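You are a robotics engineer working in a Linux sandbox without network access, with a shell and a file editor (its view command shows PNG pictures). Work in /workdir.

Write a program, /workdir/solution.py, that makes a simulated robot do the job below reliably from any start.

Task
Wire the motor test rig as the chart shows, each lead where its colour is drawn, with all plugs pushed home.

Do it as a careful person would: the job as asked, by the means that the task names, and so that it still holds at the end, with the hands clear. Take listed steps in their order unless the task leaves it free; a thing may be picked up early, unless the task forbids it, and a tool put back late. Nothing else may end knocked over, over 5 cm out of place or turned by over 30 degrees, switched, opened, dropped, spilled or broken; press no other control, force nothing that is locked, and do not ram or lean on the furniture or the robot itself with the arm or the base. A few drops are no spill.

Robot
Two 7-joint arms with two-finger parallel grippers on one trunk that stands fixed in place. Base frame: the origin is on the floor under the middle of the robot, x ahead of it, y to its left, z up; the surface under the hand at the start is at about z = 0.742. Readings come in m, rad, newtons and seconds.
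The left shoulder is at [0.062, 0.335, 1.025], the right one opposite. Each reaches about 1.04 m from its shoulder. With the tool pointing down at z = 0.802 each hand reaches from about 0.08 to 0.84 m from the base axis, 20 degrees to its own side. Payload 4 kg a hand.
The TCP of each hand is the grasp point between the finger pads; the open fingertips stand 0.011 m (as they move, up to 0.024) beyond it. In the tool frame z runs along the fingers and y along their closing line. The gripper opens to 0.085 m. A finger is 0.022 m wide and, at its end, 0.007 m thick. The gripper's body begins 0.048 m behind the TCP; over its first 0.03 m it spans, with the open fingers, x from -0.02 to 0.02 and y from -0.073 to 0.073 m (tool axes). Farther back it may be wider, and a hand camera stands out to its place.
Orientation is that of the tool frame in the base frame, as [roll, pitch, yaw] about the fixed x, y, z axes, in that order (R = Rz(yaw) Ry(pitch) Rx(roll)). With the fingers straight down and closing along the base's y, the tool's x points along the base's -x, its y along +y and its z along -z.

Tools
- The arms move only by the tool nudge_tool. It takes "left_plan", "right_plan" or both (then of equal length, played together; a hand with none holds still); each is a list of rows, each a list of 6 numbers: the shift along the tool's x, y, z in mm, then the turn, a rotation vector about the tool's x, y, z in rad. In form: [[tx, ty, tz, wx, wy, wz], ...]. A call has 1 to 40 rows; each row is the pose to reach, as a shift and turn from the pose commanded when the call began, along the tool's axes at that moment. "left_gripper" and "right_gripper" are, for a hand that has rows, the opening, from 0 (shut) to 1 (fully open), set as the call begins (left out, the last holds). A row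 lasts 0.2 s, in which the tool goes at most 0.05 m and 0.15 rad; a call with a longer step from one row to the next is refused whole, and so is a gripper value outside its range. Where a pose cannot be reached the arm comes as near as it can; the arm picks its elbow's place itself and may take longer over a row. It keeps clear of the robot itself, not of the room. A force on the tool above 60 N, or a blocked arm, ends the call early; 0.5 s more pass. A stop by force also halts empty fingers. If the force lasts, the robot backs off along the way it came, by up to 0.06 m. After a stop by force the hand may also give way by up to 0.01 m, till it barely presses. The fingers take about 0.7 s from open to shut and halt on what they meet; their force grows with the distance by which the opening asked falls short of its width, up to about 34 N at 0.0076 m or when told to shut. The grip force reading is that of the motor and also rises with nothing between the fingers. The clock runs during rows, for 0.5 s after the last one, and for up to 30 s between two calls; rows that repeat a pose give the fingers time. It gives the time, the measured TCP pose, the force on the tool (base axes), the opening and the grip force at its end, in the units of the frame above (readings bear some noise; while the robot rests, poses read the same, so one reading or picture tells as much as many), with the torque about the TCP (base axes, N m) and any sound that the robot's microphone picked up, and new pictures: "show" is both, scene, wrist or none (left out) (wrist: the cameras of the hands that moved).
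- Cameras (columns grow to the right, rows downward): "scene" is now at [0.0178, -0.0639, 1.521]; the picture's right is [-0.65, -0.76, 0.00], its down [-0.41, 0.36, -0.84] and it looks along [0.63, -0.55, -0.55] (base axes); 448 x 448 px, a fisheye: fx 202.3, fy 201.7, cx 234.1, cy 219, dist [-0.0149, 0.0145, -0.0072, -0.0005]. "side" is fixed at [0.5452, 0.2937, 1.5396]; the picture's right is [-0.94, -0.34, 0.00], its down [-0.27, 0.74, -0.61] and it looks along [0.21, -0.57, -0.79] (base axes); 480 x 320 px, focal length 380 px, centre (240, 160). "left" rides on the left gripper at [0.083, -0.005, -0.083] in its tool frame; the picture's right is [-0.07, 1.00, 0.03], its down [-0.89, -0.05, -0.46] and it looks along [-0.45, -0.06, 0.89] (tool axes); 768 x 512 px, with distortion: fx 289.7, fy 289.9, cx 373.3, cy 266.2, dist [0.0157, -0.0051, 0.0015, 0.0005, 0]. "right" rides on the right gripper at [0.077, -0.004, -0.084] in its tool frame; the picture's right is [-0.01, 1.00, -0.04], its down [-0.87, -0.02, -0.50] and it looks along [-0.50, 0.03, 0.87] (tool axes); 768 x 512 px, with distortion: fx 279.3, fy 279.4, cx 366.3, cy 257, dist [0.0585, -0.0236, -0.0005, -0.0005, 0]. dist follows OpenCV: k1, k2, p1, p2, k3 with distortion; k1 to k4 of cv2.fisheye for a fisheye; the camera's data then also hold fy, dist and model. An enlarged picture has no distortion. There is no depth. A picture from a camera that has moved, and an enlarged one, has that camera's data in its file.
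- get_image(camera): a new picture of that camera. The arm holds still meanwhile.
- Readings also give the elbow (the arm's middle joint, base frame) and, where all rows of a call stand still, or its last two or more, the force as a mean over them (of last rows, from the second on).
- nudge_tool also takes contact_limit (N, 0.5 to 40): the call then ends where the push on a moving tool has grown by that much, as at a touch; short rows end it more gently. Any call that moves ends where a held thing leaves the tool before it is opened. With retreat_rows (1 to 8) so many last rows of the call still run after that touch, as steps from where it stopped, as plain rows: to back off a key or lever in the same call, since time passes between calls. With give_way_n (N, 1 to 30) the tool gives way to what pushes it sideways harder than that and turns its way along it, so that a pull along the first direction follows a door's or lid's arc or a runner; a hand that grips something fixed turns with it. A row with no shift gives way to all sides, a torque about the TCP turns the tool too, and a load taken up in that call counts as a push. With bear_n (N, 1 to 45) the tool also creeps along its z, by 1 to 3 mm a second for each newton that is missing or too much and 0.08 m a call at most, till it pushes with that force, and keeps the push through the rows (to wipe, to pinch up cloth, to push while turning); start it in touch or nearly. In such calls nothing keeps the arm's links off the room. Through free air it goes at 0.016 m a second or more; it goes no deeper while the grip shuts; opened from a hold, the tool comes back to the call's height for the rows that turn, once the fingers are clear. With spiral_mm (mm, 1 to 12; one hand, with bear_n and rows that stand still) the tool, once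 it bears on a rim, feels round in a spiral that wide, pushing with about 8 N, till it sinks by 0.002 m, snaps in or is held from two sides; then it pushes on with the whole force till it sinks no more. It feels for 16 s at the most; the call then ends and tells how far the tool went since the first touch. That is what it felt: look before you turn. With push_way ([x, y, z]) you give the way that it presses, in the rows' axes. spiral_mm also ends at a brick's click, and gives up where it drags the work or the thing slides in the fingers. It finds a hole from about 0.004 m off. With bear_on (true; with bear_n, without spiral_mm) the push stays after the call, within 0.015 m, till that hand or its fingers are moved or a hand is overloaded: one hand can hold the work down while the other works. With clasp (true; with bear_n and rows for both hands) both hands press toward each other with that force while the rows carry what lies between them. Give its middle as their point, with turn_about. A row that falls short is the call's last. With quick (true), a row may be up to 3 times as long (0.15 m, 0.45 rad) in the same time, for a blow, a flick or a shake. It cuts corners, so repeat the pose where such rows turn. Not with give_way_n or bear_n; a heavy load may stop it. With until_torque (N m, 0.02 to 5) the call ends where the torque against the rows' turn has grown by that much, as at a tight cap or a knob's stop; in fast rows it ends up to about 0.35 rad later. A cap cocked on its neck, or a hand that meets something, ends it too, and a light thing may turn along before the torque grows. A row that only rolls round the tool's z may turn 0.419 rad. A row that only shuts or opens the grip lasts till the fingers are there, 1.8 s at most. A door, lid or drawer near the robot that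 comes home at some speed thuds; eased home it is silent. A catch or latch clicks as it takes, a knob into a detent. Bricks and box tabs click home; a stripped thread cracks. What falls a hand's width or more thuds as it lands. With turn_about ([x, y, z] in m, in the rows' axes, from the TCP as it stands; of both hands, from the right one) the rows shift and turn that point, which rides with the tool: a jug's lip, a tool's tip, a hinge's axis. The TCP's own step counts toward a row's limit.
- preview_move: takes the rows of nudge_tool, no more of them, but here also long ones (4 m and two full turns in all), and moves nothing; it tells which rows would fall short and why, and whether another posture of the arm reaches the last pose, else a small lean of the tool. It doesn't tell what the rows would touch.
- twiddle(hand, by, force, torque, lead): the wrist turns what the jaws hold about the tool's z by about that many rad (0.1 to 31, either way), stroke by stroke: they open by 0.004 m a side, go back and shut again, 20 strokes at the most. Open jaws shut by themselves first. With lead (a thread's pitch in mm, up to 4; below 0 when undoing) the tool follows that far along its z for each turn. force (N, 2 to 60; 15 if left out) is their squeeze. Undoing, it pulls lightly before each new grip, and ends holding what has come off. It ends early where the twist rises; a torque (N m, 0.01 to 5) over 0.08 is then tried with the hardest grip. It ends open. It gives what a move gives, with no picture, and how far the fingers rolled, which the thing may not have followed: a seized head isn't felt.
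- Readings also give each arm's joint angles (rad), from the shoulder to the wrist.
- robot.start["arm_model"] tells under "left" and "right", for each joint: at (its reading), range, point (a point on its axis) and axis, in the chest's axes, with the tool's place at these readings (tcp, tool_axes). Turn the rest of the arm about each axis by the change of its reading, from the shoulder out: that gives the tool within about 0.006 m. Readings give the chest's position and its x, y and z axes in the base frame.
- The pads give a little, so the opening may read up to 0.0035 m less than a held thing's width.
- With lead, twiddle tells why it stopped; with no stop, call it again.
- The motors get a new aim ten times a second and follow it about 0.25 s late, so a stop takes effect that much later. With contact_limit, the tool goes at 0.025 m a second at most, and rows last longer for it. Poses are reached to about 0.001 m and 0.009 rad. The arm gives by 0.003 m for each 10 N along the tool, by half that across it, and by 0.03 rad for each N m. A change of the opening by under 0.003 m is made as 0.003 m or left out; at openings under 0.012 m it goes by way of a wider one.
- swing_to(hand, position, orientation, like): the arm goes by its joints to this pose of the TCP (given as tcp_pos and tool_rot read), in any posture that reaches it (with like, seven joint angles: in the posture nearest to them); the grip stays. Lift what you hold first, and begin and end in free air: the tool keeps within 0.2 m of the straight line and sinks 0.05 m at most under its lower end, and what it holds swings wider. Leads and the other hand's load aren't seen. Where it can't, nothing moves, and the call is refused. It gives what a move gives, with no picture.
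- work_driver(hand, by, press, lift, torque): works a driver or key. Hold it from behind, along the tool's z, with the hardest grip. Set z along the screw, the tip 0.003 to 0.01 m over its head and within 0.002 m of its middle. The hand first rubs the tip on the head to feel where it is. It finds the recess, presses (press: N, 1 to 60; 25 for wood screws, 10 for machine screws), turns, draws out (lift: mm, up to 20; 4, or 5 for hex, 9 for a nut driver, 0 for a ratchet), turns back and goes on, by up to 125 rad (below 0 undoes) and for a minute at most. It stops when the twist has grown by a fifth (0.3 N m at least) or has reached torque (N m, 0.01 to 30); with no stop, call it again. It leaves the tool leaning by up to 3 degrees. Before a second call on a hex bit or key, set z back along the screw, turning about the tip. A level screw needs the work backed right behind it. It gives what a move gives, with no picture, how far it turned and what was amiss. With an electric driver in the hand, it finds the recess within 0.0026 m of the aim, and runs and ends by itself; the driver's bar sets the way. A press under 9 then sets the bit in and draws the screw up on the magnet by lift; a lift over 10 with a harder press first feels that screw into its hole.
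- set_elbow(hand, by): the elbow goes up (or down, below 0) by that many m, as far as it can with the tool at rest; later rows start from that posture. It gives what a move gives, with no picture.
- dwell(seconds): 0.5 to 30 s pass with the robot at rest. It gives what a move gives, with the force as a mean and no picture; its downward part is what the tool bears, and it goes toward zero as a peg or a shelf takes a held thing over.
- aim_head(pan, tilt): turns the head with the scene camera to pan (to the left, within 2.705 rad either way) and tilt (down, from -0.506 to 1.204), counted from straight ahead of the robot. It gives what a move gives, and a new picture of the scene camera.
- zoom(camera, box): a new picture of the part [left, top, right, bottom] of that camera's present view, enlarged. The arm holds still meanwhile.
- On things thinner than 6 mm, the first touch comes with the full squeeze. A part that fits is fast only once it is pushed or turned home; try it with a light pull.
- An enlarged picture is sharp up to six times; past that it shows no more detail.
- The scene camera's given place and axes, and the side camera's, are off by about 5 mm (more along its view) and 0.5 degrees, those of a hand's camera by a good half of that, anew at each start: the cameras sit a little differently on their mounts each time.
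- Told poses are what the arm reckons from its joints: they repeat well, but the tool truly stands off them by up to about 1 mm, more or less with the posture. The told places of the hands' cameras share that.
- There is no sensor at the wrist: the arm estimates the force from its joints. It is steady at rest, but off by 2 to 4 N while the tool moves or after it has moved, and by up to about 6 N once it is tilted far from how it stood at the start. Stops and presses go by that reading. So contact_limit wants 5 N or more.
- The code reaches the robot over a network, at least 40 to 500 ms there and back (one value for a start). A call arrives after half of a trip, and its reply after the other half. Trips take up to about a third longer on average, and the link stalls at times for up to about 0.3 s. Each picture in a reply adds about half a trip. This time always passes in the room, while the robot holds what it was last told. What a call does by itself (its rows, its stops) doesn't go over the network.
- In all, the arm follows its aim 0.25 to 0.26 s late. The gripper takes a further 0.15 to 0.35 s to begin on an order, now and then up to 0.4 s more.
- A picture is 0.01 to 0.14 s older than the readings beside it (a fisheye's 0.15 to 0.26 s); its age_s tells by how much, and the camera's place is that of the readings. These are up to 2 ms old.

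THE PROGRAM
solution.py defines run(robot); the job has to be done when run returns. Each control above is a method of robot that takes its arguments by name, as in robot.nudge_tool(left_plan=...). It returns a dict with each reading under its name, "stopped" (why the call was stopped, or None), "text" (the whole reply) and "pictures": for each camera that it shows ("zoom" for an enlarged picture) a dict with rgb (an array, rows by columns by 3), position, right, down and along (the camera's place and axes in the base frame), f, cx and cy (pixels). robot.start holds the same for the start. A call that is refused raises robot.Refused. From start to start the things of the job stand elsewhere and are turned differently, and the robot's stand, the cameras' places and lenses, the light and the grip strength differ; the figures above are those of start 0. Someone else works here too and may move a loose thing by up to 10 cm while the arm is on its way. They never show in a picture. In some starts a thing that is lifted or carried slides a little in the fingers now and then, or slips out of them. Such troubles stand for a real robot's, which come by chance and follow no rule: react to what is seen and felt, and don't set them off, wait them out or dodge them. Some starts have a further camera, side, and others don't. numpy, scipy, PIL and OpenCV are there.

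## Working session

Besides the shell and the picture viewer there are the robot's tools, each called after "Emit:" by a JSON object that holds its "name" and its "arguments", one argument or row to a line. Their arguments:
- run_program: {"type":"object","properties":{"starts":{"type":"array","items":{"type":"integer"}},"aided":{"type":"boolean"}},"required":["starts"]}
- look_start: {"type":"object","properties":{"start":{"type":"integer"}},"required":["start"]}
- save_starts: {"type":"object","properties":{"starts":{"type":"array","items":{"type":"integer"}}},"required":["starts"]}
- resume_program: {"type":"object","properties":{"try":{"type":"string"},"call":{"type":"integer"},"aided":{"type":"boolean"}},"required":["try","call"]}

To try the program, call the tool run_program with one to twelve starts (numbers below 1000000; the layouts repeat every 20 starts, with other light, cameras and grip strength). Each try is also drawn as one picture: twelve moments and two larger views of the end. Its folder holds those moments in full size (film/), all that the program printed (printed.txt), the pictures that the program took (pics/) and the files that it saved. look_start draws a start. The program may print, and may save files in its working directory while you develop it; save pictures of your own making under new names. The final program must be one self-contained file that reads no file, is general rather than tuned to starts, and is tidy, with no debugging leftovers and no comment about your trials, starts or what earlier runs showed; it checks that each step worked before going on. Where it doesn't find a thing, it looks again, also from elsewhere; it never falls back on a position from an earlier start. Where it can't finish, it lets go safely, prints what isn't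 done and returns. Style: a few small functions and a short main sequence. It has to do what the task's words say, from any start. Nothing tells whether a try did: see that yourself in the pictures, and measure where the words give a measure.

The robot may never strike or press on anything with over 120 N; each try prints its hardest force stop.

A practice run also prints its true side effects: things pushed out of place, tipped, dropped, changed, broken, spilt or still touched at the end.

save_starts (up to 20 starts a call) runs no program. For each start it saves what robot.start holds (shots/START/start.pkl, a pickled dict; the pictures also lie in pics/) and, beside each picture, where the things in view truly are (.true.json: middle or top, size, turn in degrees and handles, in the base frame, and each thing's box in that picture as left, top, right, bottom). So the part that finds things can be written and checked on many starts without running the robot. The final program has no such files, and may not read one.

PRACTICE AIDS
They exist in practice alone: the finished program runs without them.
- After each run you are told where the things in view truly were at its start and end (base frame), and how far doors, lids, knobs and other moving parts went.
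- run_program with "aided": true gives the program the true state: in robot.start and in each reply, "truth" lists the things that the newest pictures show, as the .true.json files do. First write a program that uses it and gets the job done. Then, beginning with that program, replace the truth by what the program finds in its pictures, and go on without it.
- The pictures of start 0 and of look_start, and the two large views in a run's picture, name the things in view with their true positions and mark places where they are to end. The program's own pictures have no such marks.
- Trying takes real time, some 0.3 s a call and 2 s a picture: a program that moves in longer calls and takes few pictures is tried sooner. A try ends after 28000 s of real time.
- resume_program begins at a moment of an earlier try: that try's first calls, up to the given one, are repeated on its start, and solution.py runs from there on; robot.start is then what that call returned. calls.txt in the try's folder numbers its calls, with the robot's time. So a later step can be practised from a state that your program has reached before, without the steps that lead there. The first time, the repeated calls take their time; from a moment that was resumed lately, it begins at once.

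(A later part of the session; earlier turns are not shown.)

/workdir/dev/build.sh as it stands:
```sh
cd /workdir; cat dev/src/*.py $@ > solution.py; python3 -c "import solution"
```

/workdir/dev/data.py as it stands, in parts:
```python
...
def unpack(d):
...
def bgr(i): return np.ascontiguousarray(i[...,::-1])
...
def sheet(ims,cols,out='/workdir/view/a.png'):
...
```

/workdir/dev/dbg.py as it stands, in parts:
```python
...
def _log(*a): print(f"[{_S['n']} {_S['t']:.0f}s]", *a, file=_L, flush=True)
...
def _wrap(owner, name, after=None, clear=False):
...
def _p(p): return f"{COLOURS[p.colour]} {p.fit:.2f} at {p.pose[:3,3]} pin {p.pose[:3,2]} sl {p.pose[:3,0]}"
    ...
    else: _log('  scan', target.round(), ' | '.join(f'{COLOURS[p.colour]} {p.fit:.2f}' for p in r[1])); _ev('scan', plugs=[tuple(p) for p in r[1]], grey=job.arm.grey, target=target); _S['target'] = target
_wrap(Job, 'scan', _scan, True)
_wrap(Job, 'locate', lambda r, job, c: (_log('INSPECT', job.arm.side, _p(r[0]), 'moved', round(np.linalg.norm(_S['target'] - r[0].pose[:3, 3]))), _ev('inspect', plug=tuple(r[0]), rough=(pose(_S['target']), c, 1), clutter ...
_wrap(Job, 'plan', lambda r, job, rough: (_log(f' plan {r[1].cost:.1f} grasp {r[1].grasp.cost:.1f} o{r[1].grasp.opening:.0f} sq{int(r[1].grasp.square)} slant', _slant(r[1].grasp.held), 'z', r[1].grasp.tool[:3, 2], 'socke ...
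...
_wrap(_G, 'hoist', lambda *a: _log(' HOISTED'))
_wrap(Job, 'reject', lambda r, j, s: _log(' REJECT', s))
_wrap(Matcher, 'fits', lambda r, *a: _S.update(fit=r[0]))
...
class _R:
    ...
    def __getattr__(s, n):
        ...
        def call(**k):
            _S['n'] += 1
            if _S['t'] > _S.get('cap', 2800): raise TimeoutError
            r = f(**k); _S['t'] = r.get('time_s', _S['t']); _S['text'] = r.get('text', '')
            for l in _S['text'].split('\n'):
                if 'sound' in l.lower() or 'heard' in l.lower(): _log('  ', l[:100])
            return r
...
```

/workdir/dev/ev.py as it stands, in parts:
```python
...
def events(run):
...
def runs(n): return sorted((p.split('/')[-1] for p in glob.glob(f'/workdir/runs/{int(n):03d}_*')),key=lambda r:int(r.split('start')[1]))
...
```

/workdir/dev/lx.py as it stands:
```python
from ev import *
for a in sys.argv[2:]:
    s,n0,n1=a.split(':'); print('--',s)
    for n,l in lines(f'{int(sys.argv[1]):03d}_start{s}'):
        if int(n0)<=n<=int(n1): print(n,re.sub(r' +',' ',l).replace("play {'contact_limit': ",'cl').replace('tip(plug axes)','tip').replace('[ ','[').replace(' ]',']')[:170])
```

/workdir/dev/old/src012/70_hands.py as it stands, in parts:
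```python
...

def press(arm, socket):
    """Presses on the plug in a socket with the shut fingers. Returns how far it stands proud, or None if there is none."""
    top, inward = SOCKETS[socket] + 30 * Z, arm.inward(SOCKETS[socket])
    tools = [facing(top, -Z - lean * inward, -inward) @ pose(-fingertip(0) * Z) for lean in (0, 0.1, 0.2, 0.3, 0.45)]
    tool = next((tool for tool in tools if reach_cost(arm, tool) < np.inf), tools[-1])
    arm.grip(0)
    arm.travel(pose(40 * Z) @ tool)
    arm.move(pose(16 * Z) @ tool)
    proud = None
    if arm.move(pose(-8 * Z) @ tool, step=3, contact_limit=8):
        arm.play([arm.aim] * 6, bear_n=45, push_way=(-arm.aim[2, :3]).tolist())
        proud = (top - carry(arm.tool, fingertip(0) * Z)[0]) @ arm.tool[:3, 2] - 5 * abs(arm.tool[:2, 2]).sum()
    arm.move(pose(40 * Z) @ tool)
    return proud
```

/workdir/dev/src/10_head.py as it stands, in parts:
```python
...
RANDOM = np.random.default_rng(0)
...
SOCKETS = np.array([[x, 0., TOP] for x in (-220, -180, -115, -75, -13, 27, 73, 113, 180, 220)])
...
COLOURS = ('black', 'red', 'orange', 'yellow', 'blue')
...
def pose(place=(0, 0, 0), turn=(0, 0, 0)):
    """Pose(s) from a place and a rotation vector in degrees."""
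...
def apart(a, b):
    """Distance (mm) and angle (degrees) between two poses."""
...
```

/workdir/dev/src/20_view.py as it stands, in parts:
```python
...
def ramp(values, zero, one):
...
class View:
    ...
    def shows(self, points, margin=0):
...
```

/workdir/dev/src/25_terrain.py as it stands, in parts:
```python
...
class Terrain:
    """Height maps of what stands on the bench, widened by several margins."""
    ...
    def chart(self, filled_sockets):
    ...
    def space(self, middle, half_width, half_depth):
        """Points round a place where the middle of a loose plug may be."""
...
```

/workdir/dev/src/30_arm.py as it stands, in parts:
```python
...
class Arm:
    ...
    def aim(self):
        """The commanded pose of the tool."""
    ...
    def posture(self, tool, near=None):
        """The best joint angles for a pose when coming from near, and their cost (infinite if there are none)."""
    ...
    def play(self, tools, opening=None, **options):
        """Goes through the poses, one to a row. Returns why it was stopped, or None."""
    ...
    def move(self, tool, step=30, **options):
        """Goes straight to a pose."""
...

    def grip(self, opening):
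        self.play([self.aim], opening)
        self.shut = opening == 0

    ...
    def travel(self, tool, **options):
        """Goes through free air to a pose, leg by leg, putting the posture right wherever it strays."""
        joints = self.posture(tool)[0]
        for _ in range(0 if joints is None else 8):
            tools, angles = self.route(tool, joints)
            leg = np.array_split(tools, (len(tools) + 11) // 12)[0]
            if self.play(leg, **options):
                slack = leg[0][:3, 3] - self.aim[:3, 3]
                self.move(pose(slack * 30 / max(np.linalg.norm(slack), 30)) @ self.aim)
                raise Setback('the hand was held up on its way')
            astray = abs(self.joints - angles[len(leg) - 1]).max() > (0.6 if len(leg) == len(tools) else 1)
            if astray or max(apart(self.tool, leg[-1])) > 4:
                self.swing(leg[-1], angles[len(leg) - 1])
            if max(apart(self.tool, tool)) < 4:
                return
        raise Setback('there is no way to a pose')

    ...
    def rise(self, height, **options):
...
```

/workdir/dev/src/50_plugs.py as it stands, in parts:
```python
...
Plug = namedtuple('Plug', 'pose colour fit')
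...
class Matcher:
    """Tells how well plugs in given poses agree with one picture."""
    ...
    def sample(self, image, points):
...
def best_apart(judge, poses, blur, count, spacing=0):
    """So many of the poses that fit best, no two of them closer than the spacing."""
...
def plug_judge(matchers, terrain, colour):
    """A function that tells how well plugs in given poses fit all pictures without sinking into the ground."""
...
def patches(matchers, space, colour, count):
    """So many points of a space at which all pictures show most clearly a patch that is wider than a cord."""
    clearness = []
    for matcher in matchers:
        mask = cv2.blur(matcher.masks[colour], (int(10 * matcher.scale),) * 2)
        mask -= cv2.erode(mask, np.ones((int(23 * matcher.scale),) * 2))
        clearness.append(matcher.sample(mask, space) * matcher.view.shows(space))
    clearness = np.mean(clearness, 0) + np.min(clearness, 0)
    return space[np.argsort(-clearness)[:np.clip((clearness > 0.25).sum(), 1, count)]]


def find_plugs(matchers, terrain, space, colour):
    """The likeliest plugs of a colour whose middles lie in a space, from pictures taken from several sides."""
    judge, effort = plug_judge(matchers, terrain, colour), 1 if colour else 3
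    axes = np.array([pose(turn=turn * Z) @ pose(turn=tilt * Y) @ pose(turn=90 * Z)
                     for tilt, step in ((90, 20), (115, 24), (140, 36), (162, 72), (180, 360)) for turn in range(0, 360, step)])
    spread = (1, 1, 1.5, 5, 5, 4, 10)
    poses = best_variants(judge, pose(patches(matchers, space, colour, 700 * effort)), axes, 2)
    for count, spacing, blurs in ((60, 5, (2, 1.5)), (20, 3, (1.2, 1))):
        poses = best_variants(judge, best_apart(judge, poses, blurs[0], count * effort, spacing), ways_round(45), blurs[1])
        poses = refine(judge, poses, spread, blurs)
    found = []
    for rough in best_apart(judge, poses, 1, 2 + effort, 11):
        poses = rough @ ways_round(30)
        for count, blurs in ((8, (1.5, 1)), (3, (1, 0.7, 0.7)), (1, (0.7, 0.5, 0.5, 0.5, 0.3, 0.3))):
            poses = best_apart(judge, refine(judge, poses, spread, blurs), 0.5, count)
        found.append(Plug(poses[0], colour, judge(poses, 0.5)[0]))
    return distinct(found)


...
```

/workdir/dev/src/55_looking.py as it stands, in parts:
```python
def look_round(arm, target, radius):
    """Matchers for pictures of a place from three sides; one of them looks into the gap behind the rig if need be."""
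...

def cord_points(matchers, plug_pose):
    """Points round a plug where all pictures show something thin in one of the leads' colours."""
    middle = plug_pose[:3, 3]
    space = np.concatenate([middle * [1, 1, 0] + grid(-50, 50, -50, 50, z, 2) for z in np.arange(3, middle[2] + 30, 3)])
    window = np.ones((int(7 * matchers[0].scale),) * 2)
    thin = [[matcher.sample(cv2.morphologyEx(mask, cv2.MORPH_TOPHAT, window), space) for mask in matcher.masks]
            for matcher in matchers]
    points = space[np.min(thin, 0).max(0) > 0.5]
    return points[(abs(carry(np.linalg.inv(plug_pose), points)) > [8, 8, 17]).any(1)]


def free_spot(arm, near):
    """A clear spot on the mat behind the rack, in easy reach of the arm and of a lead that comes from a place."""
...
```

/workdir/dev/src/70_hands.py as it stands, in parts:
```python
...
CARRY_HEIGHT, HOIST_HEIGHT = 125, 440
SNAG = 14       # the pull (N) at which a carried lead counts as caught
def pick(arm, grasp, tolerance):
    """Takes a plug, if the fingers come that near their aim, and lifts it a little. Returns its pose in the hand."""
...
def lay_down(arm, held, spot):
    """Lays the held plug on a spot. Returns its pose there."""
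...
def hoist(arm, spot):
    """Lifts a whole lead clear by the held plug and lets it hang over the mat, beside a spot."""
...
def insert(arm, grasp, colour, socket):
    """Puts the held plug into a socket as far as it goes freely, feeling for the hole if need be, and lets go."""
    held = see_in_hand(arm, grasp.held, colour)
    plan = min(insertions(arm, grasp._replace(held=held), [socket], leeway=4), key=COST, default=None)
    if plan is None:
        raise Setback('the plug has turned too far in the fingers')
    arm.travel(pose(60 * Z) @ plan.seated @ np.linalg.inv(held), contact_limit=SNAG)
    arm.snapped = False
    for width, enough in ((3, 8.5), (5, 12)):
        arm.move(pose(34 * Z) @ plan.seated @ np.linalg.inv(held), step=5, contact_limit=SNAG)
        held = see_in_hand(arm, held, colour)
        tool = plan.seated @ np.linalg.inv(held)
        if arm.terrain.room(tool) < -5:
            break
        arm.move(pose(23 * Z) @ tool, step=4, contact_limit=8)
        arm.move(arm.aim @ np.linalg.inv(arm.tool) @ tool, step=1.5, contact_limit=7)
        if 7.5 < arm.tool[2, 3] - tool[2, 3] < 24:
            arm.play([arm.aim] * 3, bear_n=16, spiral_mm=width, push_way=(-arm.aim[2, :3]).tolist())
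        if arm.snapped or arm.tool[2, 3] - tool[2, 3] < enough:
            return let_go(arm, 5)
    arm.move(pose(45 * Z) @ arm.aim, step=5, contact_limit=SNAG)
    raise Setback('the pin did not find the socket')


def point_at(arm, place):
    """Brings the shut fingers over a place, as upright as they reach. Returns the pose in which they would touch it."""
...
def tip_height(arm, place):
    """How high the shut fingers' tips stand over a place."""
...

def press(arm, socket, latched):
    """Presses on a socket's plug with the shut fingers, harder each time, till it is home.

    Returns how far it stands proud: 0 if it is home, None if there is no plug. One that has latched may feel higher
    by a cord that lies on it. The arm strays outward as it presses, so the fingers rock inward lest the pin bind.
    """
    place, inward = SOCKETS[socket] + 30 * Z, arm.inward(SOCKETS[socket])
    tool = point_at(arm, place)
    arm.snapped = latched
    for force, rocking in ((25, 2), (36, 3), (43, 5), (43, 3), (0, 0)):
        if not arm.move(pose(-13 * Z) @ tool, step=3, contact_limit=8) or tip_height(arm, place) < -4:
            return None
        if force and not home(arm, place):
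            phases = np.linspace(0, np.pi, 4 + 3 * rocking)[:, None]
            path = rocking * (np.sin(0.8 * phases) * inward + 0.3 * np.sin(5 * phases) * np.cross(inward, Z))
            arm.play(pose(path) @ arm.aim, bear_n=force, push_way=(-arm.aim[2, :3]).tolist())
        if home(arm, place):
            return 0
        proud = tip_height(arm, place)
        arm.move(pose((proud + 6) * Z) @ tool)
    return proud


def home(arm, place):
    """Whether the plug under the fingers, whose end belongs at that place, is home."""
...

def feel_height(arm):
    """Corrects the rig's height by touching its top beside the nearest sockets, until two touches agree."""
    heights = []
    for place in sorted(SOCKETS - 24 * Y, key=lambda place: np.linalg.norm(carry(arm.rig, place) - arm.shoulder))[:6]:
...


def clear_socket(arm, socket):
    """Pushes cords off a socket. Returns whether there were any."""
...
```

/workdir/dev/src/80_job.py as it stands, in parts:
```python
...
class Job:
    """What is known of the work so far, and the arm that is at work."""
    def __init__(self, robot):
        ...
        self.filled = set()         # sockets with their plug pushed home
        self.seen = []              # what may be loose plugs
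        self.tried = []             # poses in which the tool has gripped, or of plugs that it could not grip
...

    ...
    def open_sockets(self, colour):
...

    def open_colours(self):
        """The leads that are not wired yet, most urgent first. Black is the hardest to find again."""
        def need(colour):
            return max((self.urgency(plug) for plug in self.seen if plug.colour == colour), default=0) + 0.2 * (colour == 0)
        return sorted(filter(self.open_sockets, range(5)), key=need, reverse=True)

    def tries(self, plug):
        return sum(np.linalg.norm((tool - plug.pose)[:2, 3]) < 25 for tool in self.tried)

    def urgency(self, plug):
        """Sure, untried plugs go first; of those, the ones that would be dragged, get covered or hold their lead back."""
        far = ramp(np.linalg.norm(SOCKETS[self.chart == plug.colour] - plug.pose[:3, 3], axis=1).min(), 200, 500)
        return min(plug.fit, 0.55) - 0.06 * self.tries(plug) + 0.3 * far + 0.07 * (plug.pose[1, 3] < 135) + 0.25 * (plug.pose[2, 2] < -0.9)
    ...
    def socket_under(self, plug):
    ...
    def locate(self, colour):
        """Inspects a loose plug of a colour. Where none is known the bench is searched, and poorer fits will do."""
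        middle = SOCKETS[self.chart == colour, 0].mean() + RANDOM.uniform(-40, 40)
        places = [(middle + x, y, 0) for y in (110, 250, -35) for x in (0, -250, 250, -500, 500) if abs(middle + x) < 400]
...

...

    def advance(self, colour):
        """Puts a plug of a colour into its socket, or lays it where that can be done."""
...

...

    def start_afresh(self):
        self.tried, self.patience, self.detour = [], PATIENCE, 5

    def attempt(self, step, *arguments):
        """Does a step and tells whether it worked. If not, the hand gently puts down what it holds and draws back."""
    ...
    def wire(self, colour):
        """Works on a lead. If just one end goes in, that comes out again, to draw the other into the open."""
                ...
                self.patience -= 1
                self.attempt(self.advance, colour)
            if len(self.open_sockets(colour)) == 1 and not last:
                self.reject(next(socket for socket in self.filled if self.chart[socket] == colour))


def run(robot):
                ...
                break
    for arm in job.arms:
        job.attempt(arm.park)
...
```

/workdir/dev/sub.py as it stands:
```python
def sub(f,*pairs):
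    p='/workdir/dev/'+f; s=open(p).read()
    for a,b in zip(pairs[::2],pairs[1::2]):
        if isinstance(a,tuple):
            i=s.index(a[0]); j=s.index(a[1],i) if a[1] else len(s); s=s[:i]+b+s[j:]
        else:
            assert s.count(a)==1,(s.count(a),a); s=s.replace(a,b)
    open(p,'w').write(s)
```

```bash
cd /workdir/dev; cat > e1.py <<'EOF'
from sub import sub
sub('src/30_arm.py',
"""    def grip(self, opening):
""","""    def bear(self, shifts, force, **options):
        \"\"\"Pushes straight down with a force, while it goes through level shifts.\"\"\"
        self.play(pose(shifts) @ self.aim, bear_n=force, push_way=(-self.aim[2, :3]).tolist(), **options)

    def unload(self, force):
        \"\"\"Lifts off after a push, by a little more than the arm has given under that force.\"\"\"
        self.move(pose((8 + 0.7 * force) * Z) @ self.aim, step=10)
        self.order = self.reading

    def grip(self, opening):
""",
"""        joints = self.posture(tool)[0]
        for _ in range(0 if joints is None else 8):""","""        joints, origin = self.posture(tool)[0], self.aim
        for _ in range(0 if joints is None else 8):""",
"slack = leg[0][:3, 3] - self.aim[:3, 3]","slack = (origin - self.aim)[:3, 3]")
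sub('src/70_hands.py',
"arm.play([arm.aim] * 3, bear_n=16, spiral_mm=width, push_way=(-arm.aim[2, :3]).tolist())","arm.bear(np.zeros((3, 3)), 16, spiral_mm=width)",
("def press(arm","def feel_height"),'''def press(arm, socket):
    """Presses on a socket's plug with the shut fingers, harder until it snaps in, and feels whether it stays home.

    Returns how far it stands proud: 0 if it is home, None if there is no plug. The arm strays outward as it presses,
    so the fingers rock inward lest the pin bind. The long, light strokes wipe off a cord that lies on the plug.
    """
    place, inward = SOCKETS[socket] + 30 * Z, arm.inward(SOCKETS[socket])
    tool = point_at(arm, place)
    arm.snapped = False
    for force, along, across in ((25, 2, 0), (36, 3, 0), (8, 12, 8), (43, 5, 0), (8, 12, -8), (45, 4, 0), (0, 0, 0)):
        arm.move(pose(-13 * Z) @ tool, step=3, contact_limit=8)
        proud = tip_height(arm, place)
        if proud < 1 or not force:
            return None if proud < -4 else 0 if proud < 1 else proud
        force = min(force, 36) if arm.snapped else force
        phases = np.linspace(0, np.pi, 4 + 3 * min(along, 5))[:, None]
        stroke = np.sin(0.8 * phases)
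        arm.bear(along * stroke * inward + (across * stroke + np.sin(5 * phases)) * np.cross(inward, Z), force)
        arm.unload(force)
        arm.move(pose((proud + 5) * Z) @ tool)


''')
sub('src/55_looking.py',
"def cord_points(","""def standing_plug(arm, terrain, colour, place):
    \"\"\"The plug that is known to stand upright at a place, turned as pictures show it, and points on the cords round it.\"\"\"
    matchers = look_round(arm, place, 62)
    poses = pose(place, np.outer(range(0, 360, 4), Z)) @ pose(turn=180 * X)
    best = best_apart(plug_judge(matchers, terrain, colour), poses, 0.7, 1)[0]
    return Plug(best, colour, 1), cord_points(matchers, best)


def cord_points(""")
sub('src/80_job.py',
"""        self.seen = []              #""","""        self.to_pull = {}           # sockets whose plug has to come out again, and how far it stands proud
        self.disturbed = set()      # sockets that have been worked on since they were last felt
        self.seen = []              #""",
("    def open_colours","    def tries"),'''    def open_colours(self):
        return set(filter(self.open_sockets, range(5)))

    def priority(self, colour):
        """How soon a lead is to be wired: sooner if it is black, which is hard to find again, later if it would cover plugs."""
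        left, right = SOCKETS[self.chart == colour, 0]
        covered = sum(left - 20 < plug.pose[0, 3] < right + 20 and plug.pose[1, 3] < 135
                      for plug in self.seen if plug.fit > 0.3 and plug.colour in self.open_colours() - {colour})
        urgency = max((self.urgency(plug) for plug in self.seen if plug.colour == colour), default=0)
        return urgency + 0.2 * (colour == 0) - 0.12 * covered

''',
"""        middle = SOCKETS[self.chart == colour, 0].mean() + RANDOM""","""        for socket in self.to_pull.keys() & self.open_sockets(colour):
            return standing_plug(self.arm, self.terrain, colour, SOCKETS[socket] + (15 + self.to_pull[socket]) * Z)
        middle = SOCKETS[self.chart == colour, 0].mean() + RANDOM""",
'''"""Inspects a loose plug of a colour. Where''','''"""Inspects the next plug of a colour. Where''',
("    def advance(","    def start_afresh"),'''    def advance(self, colour, hoisting):
        """Puts a plug of a colour into its socket, or lays it where that can be done."""
        plug, plan = self.plan(colour)
        if plan.socket is not None and apart(plug.pose, plan.seated)[0] > 40 and clear_socket(self.arm, plan.socket):
            plug, plan = self.plan(colour)
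        arm, sockets = self.arm, np.flatnonzero(self.chart == colour)
        anchor = next((SOCKETS[i] for i in sockets if i in self.filled), (SOCKETS[sockets].mean(0) + plug.pose[:3, 3]) / 2)
        spot = free_spot(arm, anchor) if plan.socket is None else None
        self.tried.append(plan.grasp.tool)
        self.detour += 1.5 if plan.socket is None else -1.5
        self.disturbed |= self.socket_under(plug)
        held = pick(arm, plan.grasp, 9 if plan.socket is None else 4)
        with suppress(Setback):
            arm.rise(CARRY_HEIGHT, contact_limit=SNAG)
            if plan.socket is not None:
                self.disturbed.add(plan.socket)
                insert(arm, plan.grasp._replace(held=held), colour, plan.socket)
                self.seen = [other for other in self.seen if other is not plug]
            elif hoisting and self.socket_under(plug) and not self.filled & set(sockets):
                hoist(arm, spot)
        if arm.holding:
            spot = np.array([np.clip(arm.tool[0, 3], -280, 280), 175, 0]) if spot is None else spot
            laid = Plug(lay_down(arm, held, spot), colour, 1)
            self.seen = [other for other in self.seen if other is not plug] + [laid]

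    def push_home(self, socket):
        """Presses a socket's plug home, if it has one, and notes how that went."""
        proud = press(self.arm, socket)
        self.note(socket, proud == 0, proud)
        self.arm.rise(CARRY_HEIGHT + 10)

    def note(self, socket, done, proud):
        """Notes that a socket is done, or else that it is empty (proud is None) or that its plug has to come out."""
        self.filled.discard(socket)
        self.to_pull.pop(socket, None)
        if done:
            self.filled.add(socket)
            self.start_afresh()
        elif proud is not None:
            self.to_pull[socket] = proud
        self.terrain.chart(self.filled)

''',
("                self.attempt(self.advance, colour)\n","    for arm in job.arms"),'''                self.attempt(self.advance, colour, last)
                while self.disturbed:
                    self.attempt(self.push_home, self.disturbed.pop())
            if len(self.open_sockets(colour)) == 1 and not last:
                self.note(next(socket for socket in self.filled if self.chart[socket] == colour), False, 0)

    def wire_all(self):
        """Works on each open lead, then feels every socket, since cords may have pulled plugs out. Tells if all are home."""
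        waiting = self.open_colours()
        while waiting:
            colour = max(waiting, key=self.priority)
            waiting.remove(colour)
            self.wire(colour)
        return all([self.attempt(self.push_home, socket) for socket in range(10)]) and not self.open_colours()


def run(robot):
    job = Job(robot)
    if any(job.attempt(job.get_bearings) for _ in range(3)):
        any(job.wire_all() for _ in range(5))
''')
sub('dbg.py',
"_wrap(Job, 'reject', lambda r, j, s: _log(' REJECT', s))","_wrap(Job, 'note', lambda r, j, s, d, p: s in j.to_pull and _log(' REJECT', s))",
"            r = f(**k); _S['t']","""            try: r = f(**k)
            except s._r.Refused as e: _log('  REFUSED', n, str(e)[:300]); raise
            if r.get('stopped') and n != 'nudge_tool': _log('  STOPPED', n, r['stopped'][:200], _S['job'].arm and _S['job'].arm.tool[:3].tolist())
            _S['t']""",
"_log('INSPECT', job.arm.side, _p(r[0]), 'moved'","_log('INSPECT', job.arm.side, _p(r[0]), 'PULL' * bool(job.to_pull), 'moved'",
"_wrap(Job, 'scan', _scan, True)","_wrap(Job, 'scan', _scan, True)\n_wrap(_G, 'standing_plug', lambda *a: None, True)")
EOF
python3 e1.py; sh build.sh dev/dbg.py; cat t35.py; cat lib.py
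```

```text
# re-run close scans: all colours; margins between colours, convergence, false positives
from ev import *
import time
from multiprocessing import Pool
cv2.setNumThreads(1)
def work(r):
    out=[]; T=Terrain()
    for e in [e for e in events(r) if e['kind']=='inspect'][int(sys.argv[2])::2]:
        T.chart(e['filled']); tg=e['rough'][0][:3,3]; V=[unpack(d) for d in e['views']]; M=[Matcher(v,e['grey'],tg) for v in V]; P,c,_=e['plug']
        t=time.time(); A=[p for k in range(5) for p in find_plugs(M,T,T.space(tg,68,53),k)]; F=distinct(A); t=time.time()-t
        J=[plug_judge(M,T,k) for k in range(5)]; k=min(F,key=lambda k:apart(k.pose,P)[0]-20*k.fit)
        out.append(dict(r=r,n=e['n'],c=c,ref=[j(P[None],.5)[0] for j in J],got=k.fit,gc=k.colour,d=apart(k.pose,P),t=t,others=[(p.fit,p.colour,[crop(V[i],p.pose[:3,3],[p.pose]*(i==0),f"{r[9:]} {e['n']} {COLOURS[p.colour][:3]} {p.fit:.2f}"*(i==0),110,30) for i in (0,1)]) for p in F if p is not k and p.fit>0]))
    return out
if __name__=='__main__':
    R=sum(Pool(2).map(work,runs(sys.argv[1]),1),[]); pickle.dump(R,open('t35.pkl','wb'))
    print(len(R),'t',np.mean([q['t'] for q in R]))
    print('margin',sorted((round(q['ref'][q['c']]-max(np.delete(q['ref'],q['c'])),2).item(),q['c'].__int__(),q['r'][9:],q['n']) for q in R)[:8])
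    print('lost',[(q['r'][9:],q['n'],round(q['got']-q['ref'][q['c']],2).item(),np.round(q['d']).tolist()) for q in R if q['got']<q['ref'][q['c']]-.05 or q['gc']!=q['c']])
    O=sorted((o for q in R for o in q['others']),key=lambda o:-o[0]); print([sum(o[1]==c and a<o[0]<b for o in O) for c in range(5) for a,b in ((0,.15),(.15,.3),(.3,.5))])
    K=[o for o in O if o[0]<.6 and o[1]][:42]+[o for o in O if o[0]<.55 and not o[1]][:14]; sheet([t for o in K for t in o[2]],14)
import glob as _g
for _f in sorted(_g.glob('/workdir/dev/src/*.py')): exec(compile(open(_f).read(),_f,'exec'))
np.set_printoptions(precision=2,suppress=True,linewidth=200)
```

```bash
cd /workdir/dev; cat > t43.py <<'EOF'
# seed ranks for plugs on the modules
from ev import *
from multiprocessing import Pool
cv2.setNumThreads(1)
def clear(M,space,c,k):
    o=[]
    for m in M:
        mask=cv2.blur(m.masks[c],(int(10*m.scale),)*2)
        if k<2: mask-=k*cv2.erode(mask,np.ones((int(23*m.scale),)*2))
        else:
            e=ramp(cv2.blur(abs(m.edges),(int(16*m.scale),)*2),0.02,0.12)
            mask-=(1-0.5*e)*cv2.erode(mask,np.ones((int(23*m.scale),)*2))
        o.append(m.sample(mask,space)*m.view.shows(space))
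    return np.mean(o,0)+np.min(o,0)
def work(r):
    out=[]; T=Terrain()
    for e in events(r):
        if e['kind']=='inspect': T.chart(e['filled']); P,c,_=e['plug']; p=P[:3,3]
        elif e['kind']=='scan' and r.endswith('104') and e['n']==566: p=SOCKETS[7]+18*Z; c=4
        else: continue
        if p[1]>80 and e['n']%5: continue
        V=[unpack(d) for d in e['views']]; M=[Matcher(v,e['grey'],p) for v in V]; S=T.space(p,137,106); near=np.linalg.norm(S-p,axis=1)<6
        o=[]
        for k in (1,0.8,2):
            q=clear(M,S,c,k); b=q[near].max(initial=0); o.append((round(float(b),2),int((q>b).sum())))
        out.append((r,e['n'],COLOURS[c],p.round().tolist(),o))
    return out
if __name__=='__main__':
    R=sum(Pool(2).map(work,runs(15)+runs(14),1),[]); print(len(R))
    for q in R:
        if max(o[1] for o in q[4])>250: print(*q)
EOF
OMP_NUM_THREADS=1 python3 t43.py
```

```text
147
015_start104 566 blue [113.0, 0.0, 58.0] [(0.6, 2258), (0.87, 1512), (1.24, 751)]
015_start105 70 black [-94.0, 74.0, 9.0] [(1.12, 314), (1.18, 269), (1.28, 226)]
015_start119 199 black [-183.0, 74.0, 10.0] [(0.76, 382), (0.87, 301), (1.09, 194)]
014_start7 686 black [-187.0, 47.0, 41.0] [(0.78, 342), (0.83, 307), (0.91, 279)]
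014_start9 477 blue [113.0, 3.0, 46.0] [(0.62, 2433), (0.89, 1889), (1.3, 906)]
014_start16 1135 black [-13.0, 105.0, 7.0] [(0.76, 1170), (0.79, 1115), (0.85, 1019)]
```

```bash
cd /workdir/dev; cat > e2.py <<'EOF'
from sub import sub
sub('src/50_plugs.py',
"        mask -= cv2.erode(mask, np.ones((int(23 * matcher.scale),) * 2))\n",
"""        busy = ramp(cv2.blur(abs(matcher.edges), (int(16 * matcher.scale),) * 2), 0.02, 0.12)
        mask -= (1 - 0.6 * busy) * cv2.erode(mask, np.ones((int(23 * matcher.scale),) * 2))      # ground of the same colour
""","700 * effort)","500 + 700 * effort)")
EOF
python3 e2.py; sh build.sh dev/dbg.py; python3 lx.py 15 113:405:440 | cut -c1-180; tail -3 ../runs/015_start113/log.txt | cut -c1-150; python3 lx.py 15 113:25:60 | cut -c1-250 | grep SURV
```

```text
-- 113
406 scan [275. 72. 6.] yellow 0.98 | yellow 0.07 | yellow 0.07
406 INSPECT right yellow 0.98 at [275.5 71.7 6.1] pin [-1. -0.2 -0.] sl [0.2 -1. 0.1] moved 1
406 plan 1.9 grasp 1.0 o21 sq1 slant -75.1 z [-0.2 -0. -1.] socket 8 [0.3 0.9]
415 picked w 12.1 miss [0.8 0. 0.9] F [2.2 -0.5 -1.8]
417 in hand 0.59 d [0. 0. -0.1] tip [-0. -0.1 -0.] slant -75.1 -74.8 w 12.1
422 in hand 0.91 d [-0.1 0.1 0.3] tip [0.1 -0. 0.2] slant -74.8 -75.2 w 12.1
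424 cl7} TOUCH at [200.3 -7.3 79.] d [-0.9 -0. 5.9] F [-1.4 3.5 1.6] w 12.1
433 cl8} TOUCH at [181.1 0.3 99.4] d [1.1 0.3 18.6] F [0.8 0.1 1.3] w 0.0
434 play {'bear_n': 25} at [182. 0.6 96.6] d [1. 1.5 -2.8] F [1.7 -4.9 25.5] w 0.0
436 cl8} TOUCH at [181.6 0.9 96.7] d [1.6 0.9 15.9] F [1.5 0.3 2.1] w 0.0
437 heard: snap
437 play {'bear_n': 36} the force on the tool passed its limit at 67 N (the readings are from after the at [181.8 3.2 95.4] d [0.3 4.1 -1.3] F [-0.4 0.2 4.3] w 0.0
437 PRESS 8 0 h 1.5 True
[621 1321s]   swing [2. 0.] [ 1.2 -0.4  1.5  0.  -1.3 -0.3  1.3] 
[624 1329s]   swing [1. 0.] [-0.2  0.5 -0.8 -0.   0.5  0.3 -0.6] 
[625 1333s] END real 1770 cpu 131
50 SURVEY [-260 150 0] red 0.93 [-267 82 7] | orange 0.92 [-262 138 7] | red 0.62 [-222 87 7] | black 0.60 [-108 97 5]
57 SURVEY [0 150 0] orange 0.67 [-30 77 9] | black 0.64 [-59 185 6] | black 0.53 [-109 97 6] | blue 0.41 [149 114 9] | blue 0.10 [140 116 21] | black 0.06 [-22 70 30]
```

```bash
cd /workdir/dev; cat > force.py <<'EOF'
_adv = Job.advance
def _advance(job, colour, hoisting):
    if not hoisting and len(job.open_sockets(colour)) == 1 and len(job.filled) in (1, 5, 9) and not job.to_pull and colour not in _S.setdefault('forced', set()):
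        _S['forced'].add(colour); job.patience = 0; return
    _adv(job, colour, hoisting)
Job.advance = _advance
_S['cap'] = 3500
EOF
sh build.sh dev/dbg.py dev/force.py
```

```text
(no output)
```

Emit:
{"name": "run_program", "arguments": {
  "starts": [104,107,113,118]
}}

```text
start 104: the program ran to its end; ended at 3425 s after 1541 calls; force stops 0; side effects: none; picture: runs/017_start104/film.png
truly, at the start (base frame, m): black lead middle [0.629, 0.553, 0.752]; black plug middle [0.613, 0.557, 0.75], turned 157.0 degrees; black plug middle [0.622, 0.468, 0.75], turned -176.0 degrees; red lead middle [0.693, 0.456, 0.752]; red plug middle [0.667, 0.363, 0.75], turned -17.0 degrees; red plug middle [0.75, 0.393, 0.75], turned 128.0 degrees; orange lead middle [0.629, 0.439, 0.754]; orange plug middle [0.703, 0.307, 0.755], turned -6.0 degrees; orange plug middle [0.54, 0.574, 0.75], turned 17.0 degrees; yellow lead middle [0.75, 0.294, 0.755]; yellow plug middle [0.626, 0.328, 0.75], turned -162.0 degrees; yellow plug middle [0.819, 0.208, 0.75], turned -158.0 degrees; blue lead middle [0.87, 0.128, 0.748]; blue plug middle [0.916, 0.077, 0.751], turned -87.0 degrees; blue plug middle [0.837, 0.041, 0.75], turned -161.0 degrees; square pillar middle [0.475, 0.657, 0.811], turned -87.0 degrees
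truly, at the end (base frame, m): black lead middle [0.574, 0.323, 0.781]; black plug middle [0.455, 0.389, 0.79], turned -86.0 degrees; black plug middle [0.588, 0.233, 0.79], turned -52.0 degrees; red lead middle [0.551, 0.379, 0.786]; red plug middle [0.523, 0.308, 0.79], turned -98.0 degrees; red plug middle [0.48, 0.361, 0.79], turned -49.0 degrees; orange lead middle [0.591, 0.304, 0.786]; orange plug middle [0.614, 0.198, 0.79], turned -110.0 degrees; orange plug middle [0.548, 0.28, 0.79], turned -60.0 degrees; yellow lead middle [0.711, 0.189, 0.787]; yellow plug middle [0.643, 0.168, 0.791], turned -38.0 degrees; yellow plug middle [0.713, 0.082, 0.79], turned -97.0 degrees; blue lead middle [0.761, 0.108, 0.813]; blue plug middle [0.734, 0.056, 0.79], turned 8.0 degrees; blue plug middle [0.669, 0.131, 0.791], turned -130.0 degrees; square pillar middle [0.475, 0.657, 0.811], turned -87.0 degrees
All plugs are home.
sim 3425 real 4310 cpu 298

start 107: the program ran to its end; ended at 3547 s after 1627 calls; force stops 5, the hardest at 907 N; side effects: none; picture: runs/017_start107/film.png
truly, at the start (base frame, m): black lead middle [0.69, -0.101, 0.745]; black plug middle [0.623, 0.018, 0.738], turned 171.0 degrees; black plug middle [0.686, -0.208, 0.741], turned -113.0 degrees; red lead middle [0.724, -0.035, 0.738]; red plug middle [0.701, 0.039, 0.738], turned 132.0 degrees; red plug middle [0.761, -0.152, 0.738], turned -147.0 degrees; orange lead middle [0.695, -0.432, 0.741]; orange plug middle [0.681, -0.532, 0.739], turned 173.0 degrees; orange plug middle [0.641, -0.443, 0.739], turned 59.0 degrees; yellow lead middle [0.7, -0.483, 0.741]; yellow plug middle [0.646, -0.513, 0.738], turned -67.0 degrees; yellow plug middle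 [0.669, -0.585, 0.738], turned -110.0 degrees; blue lead middle [0.715, -0.469, 0.745]; blue plug middle [0.743, -0.423, 0.738], turned 116.0 degrees; blue plug middle [0.652, -0.548, 0.738], turned -178.0 degrees; black detector middle [0.645, 0.152, 0.744], turned -92.0 degrees
truly, at the end (base frame, m): black lead middle [0.622, -0.111, 0.783]; black plug middle [0.572, -0.241, 0.778], turned -72.0 degrees; black plug middle [0.588, -0.033, 0.779], turned -31.0 degrees; red lead middle [0.671, -0.094, 0.766]; red plug middle [0.606, -0.048, 0.78], turned 164.0 degrees; red plug middle [0.586, -0.078, 0.785], turned -124.0 degrees; orange lead middle [0.593, -0.301, 0.788]; orange plug middle [0.568, -0.283, 0.778], turned -98.0 degrees; orange plug middle [0.575, -0.185, 0.778], turned -154.0 degrees; yellow lead middle [0.637, -0.394, 0.767]; yellow plug middle [0.637, -0.358, 0.756], turned -160.0 degrees; yellow plug middle [0.555, -0.433, 0.778], turned -69.0 degrees; blue lead middle [0.591, -0.399, 0.785]; blue plug middle [0.559, -0.371, 0.779], turned -143.0 degrees; blue plug middle [0.551, -0.473, 0.778], turned -65.0 degrees
TIME [0, 3, 4, 5, 7, 8, 9]
sim 3546 real 4998 cpu 376

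start 113: the program ran to its end; ended at 3517 s after 1559 calls; force stops 1, the hardest at 68 N; side effects: none; picture: runs/017_start113/film.png
truly, at the start (base frame, m): black lead middle [0.726, -0.196, 0.748]; black plug middle [0.693, -0.089, 0.746], turned -150.0 degrees; black plug middle [0.785, -0.151, 0.746], turned 121.0 degrees; red lead middle [0.696, 0.028, 0.759]; red plug middle [0.688, 0.029, 0.747], turned -11.0 degrees; red plug middle [0.689, 0.073, 0.748], turned -144.0 degrees; orange lead middle [0.765, -0.041, 0.752]; orange plug middle [0.75, 0.06, 0.747], turned 64.0 degrees; orange plug middle [0.688, -0.181, 0.75], turned -172.0 degrees; yellow lead middle [0.718, -0.42, 0.752]; yellow plug middle [0.676, -0.47, 0.746], turned 177.0 degrees; yellow plug middle [0.767, -0.498, 0.746], turned -71.0 degrees; blue lead middle [0.783, -0.408, 0.747]; blue plug middle [0.819, -0.454, 0.746], turned -174.0 degrees; blue plug middle [0.724, -0.361, 0.749], turned 180.0 degrees; crossbar middle [0.59, 0.483, 0.75], turned -96.0 degrees
truly, at the end (base frame, m): black lead middle [0.649, -0.067, 0.791]; black plug middle [0.603, 0.02, 0.786], turned 1.0 degrees; black plug middle [0.61, -0.191, 0.786], turned -90.0 degrees; red lead middle [0.669, -0.091, 0.796]; red plug middle [0.607, -0.023, 0.786], turned -85.0 degrees; red plug middle [0.608, -0.091, 0.786], turned -123.0 degrees; orange lead middle [0.668, -0.211, 0.785]; orange plug middle [0.609, -0.13, 0.786], turned -112.0 degrees; orange plug middle [0.608, -0.235, 0.786], turned -160.0 degrees; yellow lead middle [0.605, -0.324, 0.802]; yellow plug middle [0.583, -0.297, 0.786], turned -98.0 degrees; yellow plug middle [0.611, -0.382, 0.787], turned -53.0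 degrees; blue lead middle [0.61, -0.313, 0.808]; blue plug middle [0.609, -0.321, 0.786], turned -166.0 degrees; blue plug middle [0.61, -0.42, 0.787], turned -17.0 degrees; crossbar middle [0.59, 0.483, 0.75], turned -96.0 degrees
TIME [0, 1, 2, 3, 4, 5, 7, 8, 9]
sim 3517 real 4689 cpu 356

start 118: the program ran to its end; ended at 3102 s after 1436 calls; force stops 1, the hardest at 60 N; side effects: none; picture: runs/017_start118/film.png
truly, at the start (base frame, m): black lead middle [0.848, -0.071, 0.744]; black plug middle [0.77, -0.036, 0.748], turned 76.0 degrees; black plug middle [0.809, -0.034, 0.747], turned 155.0 degrees; red lead middle [0.661, -0.218, 0.774]; red plug middle [0.671, -0.105, 0.747], turned -138.0 degrees; red plug middle [0.669, -0.188, 0.747], turned 34.0 degrees; orange lead middle [0.764, -0.078, 0.745]; orange plug middle [0.715, 0.068, 0.747], turned 139.0 degrees; orange plug middle [0.758, -0.098, 0.747], turned -163.0 degrees; yellow lead middle [0.678, -0.383, 0.75]; yellow plug middle [0.661, -0.485, 0.75], turned 138.0 degrees; yellow plug middle [0.688, -0.242, 0.748], turned 180.0 degrees; blue lead middle [0.741, -0.442, 0.745]; blue plug middle [0.678, -0.341, 0.748], turned -15.0 degrees; blue plug middle [0.768, -0.548, 0.748], turned 156.0 degrees; knurled nut middle [0.567, 0.149, 0.748], turned -76.0 degrees
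truly, at the end (base frame, m): black lead middle [0.654, -0.127, 0.779]; black plug middle [0.589, -0.022, 0.787], turned -89.0 degrees; black plug middle [0.587, -0.229, 0.787], turned -82.0 degrees; red lead middle [0.636, -0.139, 0.774]; red plug middle [0.589, -0.061, 0.787], turned -73.0 degrees; red plug middle [0.586, -0.131, 0.787], turned -148.0 degrees; orange lead middle [0.618, -0.233, 0.793]; orange plug middle [0.586, -0.164, 0.787], turned -29.0 degrees; orange plug middle [0.586, -0.272, 0.787], turned -125.0 degrees; yellow lead middle [0.628, -0.363, 0.804]; yellow plug middle [0.585, -0.423, 0.787], turned -96.0 degrees; yellow plug middle [0.586, -0.316, 0.787], turned -101.0 degrees; blue lead middle [0.663, -0.404, 0.781]; blue plug middle [0.583, -0.459, 0.787], turned -26.0 degrees; blue plug middle [0.586, -0.356, 0.787], turned -99.0 degrees
All plugs are home.
sim 3102 real 4332 cpu 296
```

```bash
cd /workdir/dev; export OMP_NUM_THREADS=1; python3 st.py 17; grep -H "passed its limit\|STOPPED\|blocked" ../runs/017_*/log.txt | cut -c17-420; grep -h REFUSED ../runs/017_*/log.txt | cut -c1-330 | sort -k4 | uniq -f3 -c | head
```

```text
104 : call |51|| K0~+ REJECT 0 Kr HOISTED_N K0~+ |197||| KrL Kr_ Kr_ Kr_ Kr_ Kr_ K4~+ Yr_ Y6~+ Yr_ Y8~+ Or_ Or_ Or_ Or_ O3~+ REJECT 3 Or HOISTED_N O3~+ O5~+ Br_ B7~+ |842 Br_ B9c B9~~!pin_N B9~N |981|||||||!pose|!found| Br!held REJECT 7 Br!rose!held+ Br!held Br!held Br_ B9~+ R1~+ REJECT 1 Rr HOISTED_N R1~~!pin!held+ |1416|||| R2~+++++++++++!end
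107 : calr |52|| K4!pin_N K4!pin_N Kr_ K4!fing_N K4~~N |257 Kr_ K4~+ REJECT 4 Kr HOISTED_N K4~+ |398|||| K0~~!pin!held(13.5) REJECT 0 Kr!fing(13.0) REJECT 0 Kr_N Kr_ K0~~N |656|||||||| K0~~+ O5~+ Or_ Or_ O3~+ Yr_ Y8~+ REJECT 8 Yr HOISTED_N Y8~+ |1058| Yr!plug |1089||| Yr!fing Y6!fing Yr!held |1181||||||||!found B7~(1.3) REJECT 7 Br_N B9~+ |1385 B7~~+ R1~~N R1~~(12.4) REJECT 1 Rr_N R1c R1!end
113 : calr |50|| Or_ O5~~!pin_N O5+ REJECT 5 Or HOISTED_N O5~~+ |257||| Or_ O3+ K0+ |397|| Kr!plug KrL!held |457 K4~~!pin_N K4+ R1+ REJECT 1 Rr HOISTED_N R2+ |660| Rr_ R1+ Br_ B9~+ |807 Br_ B7+ Yr_ Y8~+ REJECT 8 Yr HOISTED_N Y8(2.6) REJECT 8 Yr HOISTED_N Y8(2.8) REJECT 8 Yr HOISTED_N Y8+ |1202 Yr_ Y6!held_N Y6!fing Y6N |1313||||||||||| Yr!plug++++++N+++ |1488|||||!end
118 : calr |52|| R2~~+ REJECT 2 Rr HOISTED_N R2~~+ |223|||| R1!plug RrL R1!fing Rr_ R1~+ Kr_ Kr_ K0~~+ K4~~!pin_N K4~+ Br_ Br_ B9~+ REJECT 9 Br HOISTED_N B9~+ B7~+ Yr_ Y8~N |860 Y8cc Yr_ Y6~~!pin_N Y6~+ Yr!held Y8!plug Yr_ Y8~+ Or_ Or_ O5~+ REJECT 5 Or HOISTED_N O5~~N |1271 O5~+ |1319 O3c O3~~+++++++++++!end
232 swing; 77 P+; 71 spiral; 62 laid; 33 PN; 18 REJECT; 13 HOISTE; 9 the pin did not find the socket <advance insert; 9 the hand was held up on its way <lay_down travel; 6 P(; 5 cord; 5 something is in the way of the fingers <advance pick; 5 the fingers missed the plug <advance pick; 4 end <attempt <lambda>; 1 there is no way to a pose <look travel; 1 no blue plug was found <plan locate; 1 the hand was held back as it rose <advance rise; 1 the plug has turned too far in the fingers <advance insert; 1 no yellow plug was found <plan locate; 1 the hand was held up on its way <insert travel; t107/log.txt:[313 697s]   play {'bear_n': 25} the force on the tool passed its limit at 60 N (the readings are from after the   at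 [-11.7   0.1  93.8] d [ 0.3  0.6 -5.4] F [-1.  -1.4 -0.4] w 0.0
t107/log.txt:[646 1464s]   play {'bear_n': 36} the force on the tool passed its limit at 907 N (the readings are from after the  at [-200.    72.9   61.3] d [ 20.   74.1 -46.6] F [ 19.3 -18.4  10.8] w 0.0
t107/log.txt:[647 1464s]   play {} the arm was blocked  at [-253.1  146.4   37.9] d [-53.1  73.5 -56.6] F [  4.1 -11.3  -3.2] w 0.0
t107/log.txt:[648 1465s]   play {} the force on the tool passed its limit at 191 N (the readings are from after the  at [-254.6  146.7   28.3] d [-34.6 146.7 -84.6] F [-1.1 -2.9  7.4] w 0.0
t107/log.txt:[806 1813s]   play {'bear_n': 36} the force on the tool passed its limit at 60 N (the readings are from after the   at [26.8  1.2 94. ] d [ 0.3  1.9 -5. ] F [-0.5 -1.   1.5] w 0.0
t107/log.txt:[1301 2824s]   play {'bear_n': 36} the force on the tool passed its limit at 94 N (the readings are from after the   at [113.5   1.3  95. ] d [ 0.1  2.9 -0.6] F [-0.8 -1.4 -1.3] w 0.0
t113/log.txt:[1105 2557s]   play {'bear_n': 36} the force on the tool passed its limit at 68 N (the readings are from after the   at [179.6   0.3  96.6] d [ 0.3  1.8 -0.5] F [0.4 1.1 4.8] w 0.0
t118/log.txt:[780 1758s]   play {'bear_n': 36} the force on the tool passed its limit at 60 N (the readings are from after the   at [113.6  -0.4  94. ] d [ 0.8  1.2 -4.8] F [-0.1 -0.6  0.3] w 0.0
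     21 [1039 2368s]   REFUSED swing_to it found no way there; nothing moved
```

```bash
cd /workdir/dev; python3 lx.py 17 107:622:656 107:1280:1305 | cut -c1-200; grep -c REFUSED ../runs/017_*/log.txt; python3 - <<'EOF'
from ev import *
T=[]
for e in events('017_start107'):
    if 620<e['n']<660 and e['views']:
        for d in e['views'][:3]:
            v=unpack(d); im=cv2.resize(bgr(v.rgb),(450,300)); cv2.putText(im,f"{e['kind']} {e['n']}",(3,15),0,0.5,(255,0,255),1); T.append(im)
sheet(T[:6],3)
EOF
```

```text
-- 107
623 cl7} TOUCH at [-213.3 -22.8 79.9] d [0.6 0.5 11.9] F [-1.5 -5.3 -0.5] w 12.1
624 play {'bear_n': 16, 'spiral_mm': 3} at [-213.3 -25.5 77.8] d [0. -2.7 -2.1] F [0.2 -2.1 4.2] w 12.1
626 in hand 0.51 d [0.5 -0.4 0.7] tip [-0.3 -2.2 -0.5] slant -90.4 -87.8 w 12.1
628 cl7} TOUCH at [-212.2 -22.7 80.3] d [-0.4 -1.7 7.5] F [0.2 -3.8 0.5] w 12.1
629 play {'bear_n': 16, 'spiral_mm': 5} at [-209.2 -24.4 78.2] d [3. -1.7 -2.1] F [-2. -3.9 7.9] w 12.1
634 swing [6. 1.] [0.3 0. -0.2 -0.2 -0.4 0.1 0.3] 
641 cl8} TOUCH at [-221. 0.1 107.8] d [-1. 0.1 27.] F [0.2 -1.9 -1.1] w 0.0
642 play {'bear_n': 25} at [-223.5 2.6 107.3] d [-3.2 3.5 -0.5] F [0.9 -3.9 25.1] w 0.0
645 cl8} TOUCH at [-221.1 0.3 107.9] d [-1.1 0.3 27.1] F [-0.5 -1.2 0.] w 0.0
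646 play {'bear_n': 36} the force on the tool passed its limit at 907 N (the readings are from after the at [-200. 72.9 61.3] d [20. 74.1 -46.6] F [19.3 -18.4 10.8] w 0.0
647 play {} the arm was blocked at [-253.1 146.4 37.9] d [-53.1 73.5 -56.6] F [4.1 -11.3 -3.2] w 0.0
648 play {} the force on the tool passed its limit at 191 N (the readings are from after the at [-254.6 146.7 28.3] d [-34.6 146.7 -84.6] F [-1.1 -2.9 7.4] w 0.0
649 cl8} TOUCH at [-254.8 146.6 28.8] d [-34.8 146.6 -52.] F [-0.5 -0.1 -0.3] w 0.0
649 PRESS 0 None h -96.5 False
656 SURVEY [-141. 110. 0.] 
-- 107
1280 cl8} TOUCH at [112.9 -0.2 100.4] d [-0.1 -0.2 19.6] F [-1.5 -1.4 1.1] w 0.0
1281 play {'bear_n': 25} at [113. -0.5 96.2] d [0.1 0.9 -4.2] F [-4.1 -5.8 25.3] w 0.0
1284 cl8} TOUCH at [113. 0.4 96.8] d [0. 0.4 16.] F [-1.1 -2. -0.3] w 0.0
1285 heard: snap
1285 play {'bear_n': 36} at [113.5 0.4 93.5] d [0.5 1.7 -3.3] F [-1.8 -7.4 36.7] w 0.0
1288 cl8} TOUCH at [113.2 -0.6 95.3] d [0.2 -0.6 14.5] F [-0.1 -0.8 0.4] w 0.0
1289 play {'bear_n': 8} at [107.6 -7.4 95.3] d [-0.9 0.3 0.] F [-1.8 -5.5 10.4] w 0.0
1292 cl8} TOUCH at [112.4 0.6 95.3] d [-0.6 0.6 14.5] F [-1.3 -2.2 1.1] w 0.0
1293 play {'bear_n': 36} at [112.8 -0.2 93.8] d [0.3 2.2 -1.5] F [-2.8 -6.6 35.2] w 0.0
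1296 cl8} TOUCH at [113.8 1. 95.5] d [0.8 1. 14.7] F [-1. -1.6 -0.9] w 0.0
1297 play {'bear_n': 8} at [119.7 -6.8 95.4] d [1.2 -0.8 -0.1] F [1. -3. 7.9] w 0.0
1300 cl8} TOUCH at [113.4 0.7 95.6] d [0.4 0.7 14.8] F [-2.1 -1.1 -0.3] w 0.0
1301 play {'bear_n': 36} the force on the tool passed its limit at 94 N (the readings are from after the at [113.5 1.3 95.] d [0.1 2.9 -0.6] F [-0.8 -1.4 -1.3] w 0.0
1304 cl8} TOUCH at [113.2 0.4 95.1] d [0.2 0.4 14.3] F [-1.8 -2.1 0.7] w 0.0
1304 PRESS 7 1.3 h 1.3 True
1304 REJECT 7
../runs/017_start104/log.txt:17
../runs/017_start107/log.txt:1
../runs/017_start113/log.txt:3
../runs/017_start118/log.txt:0
```

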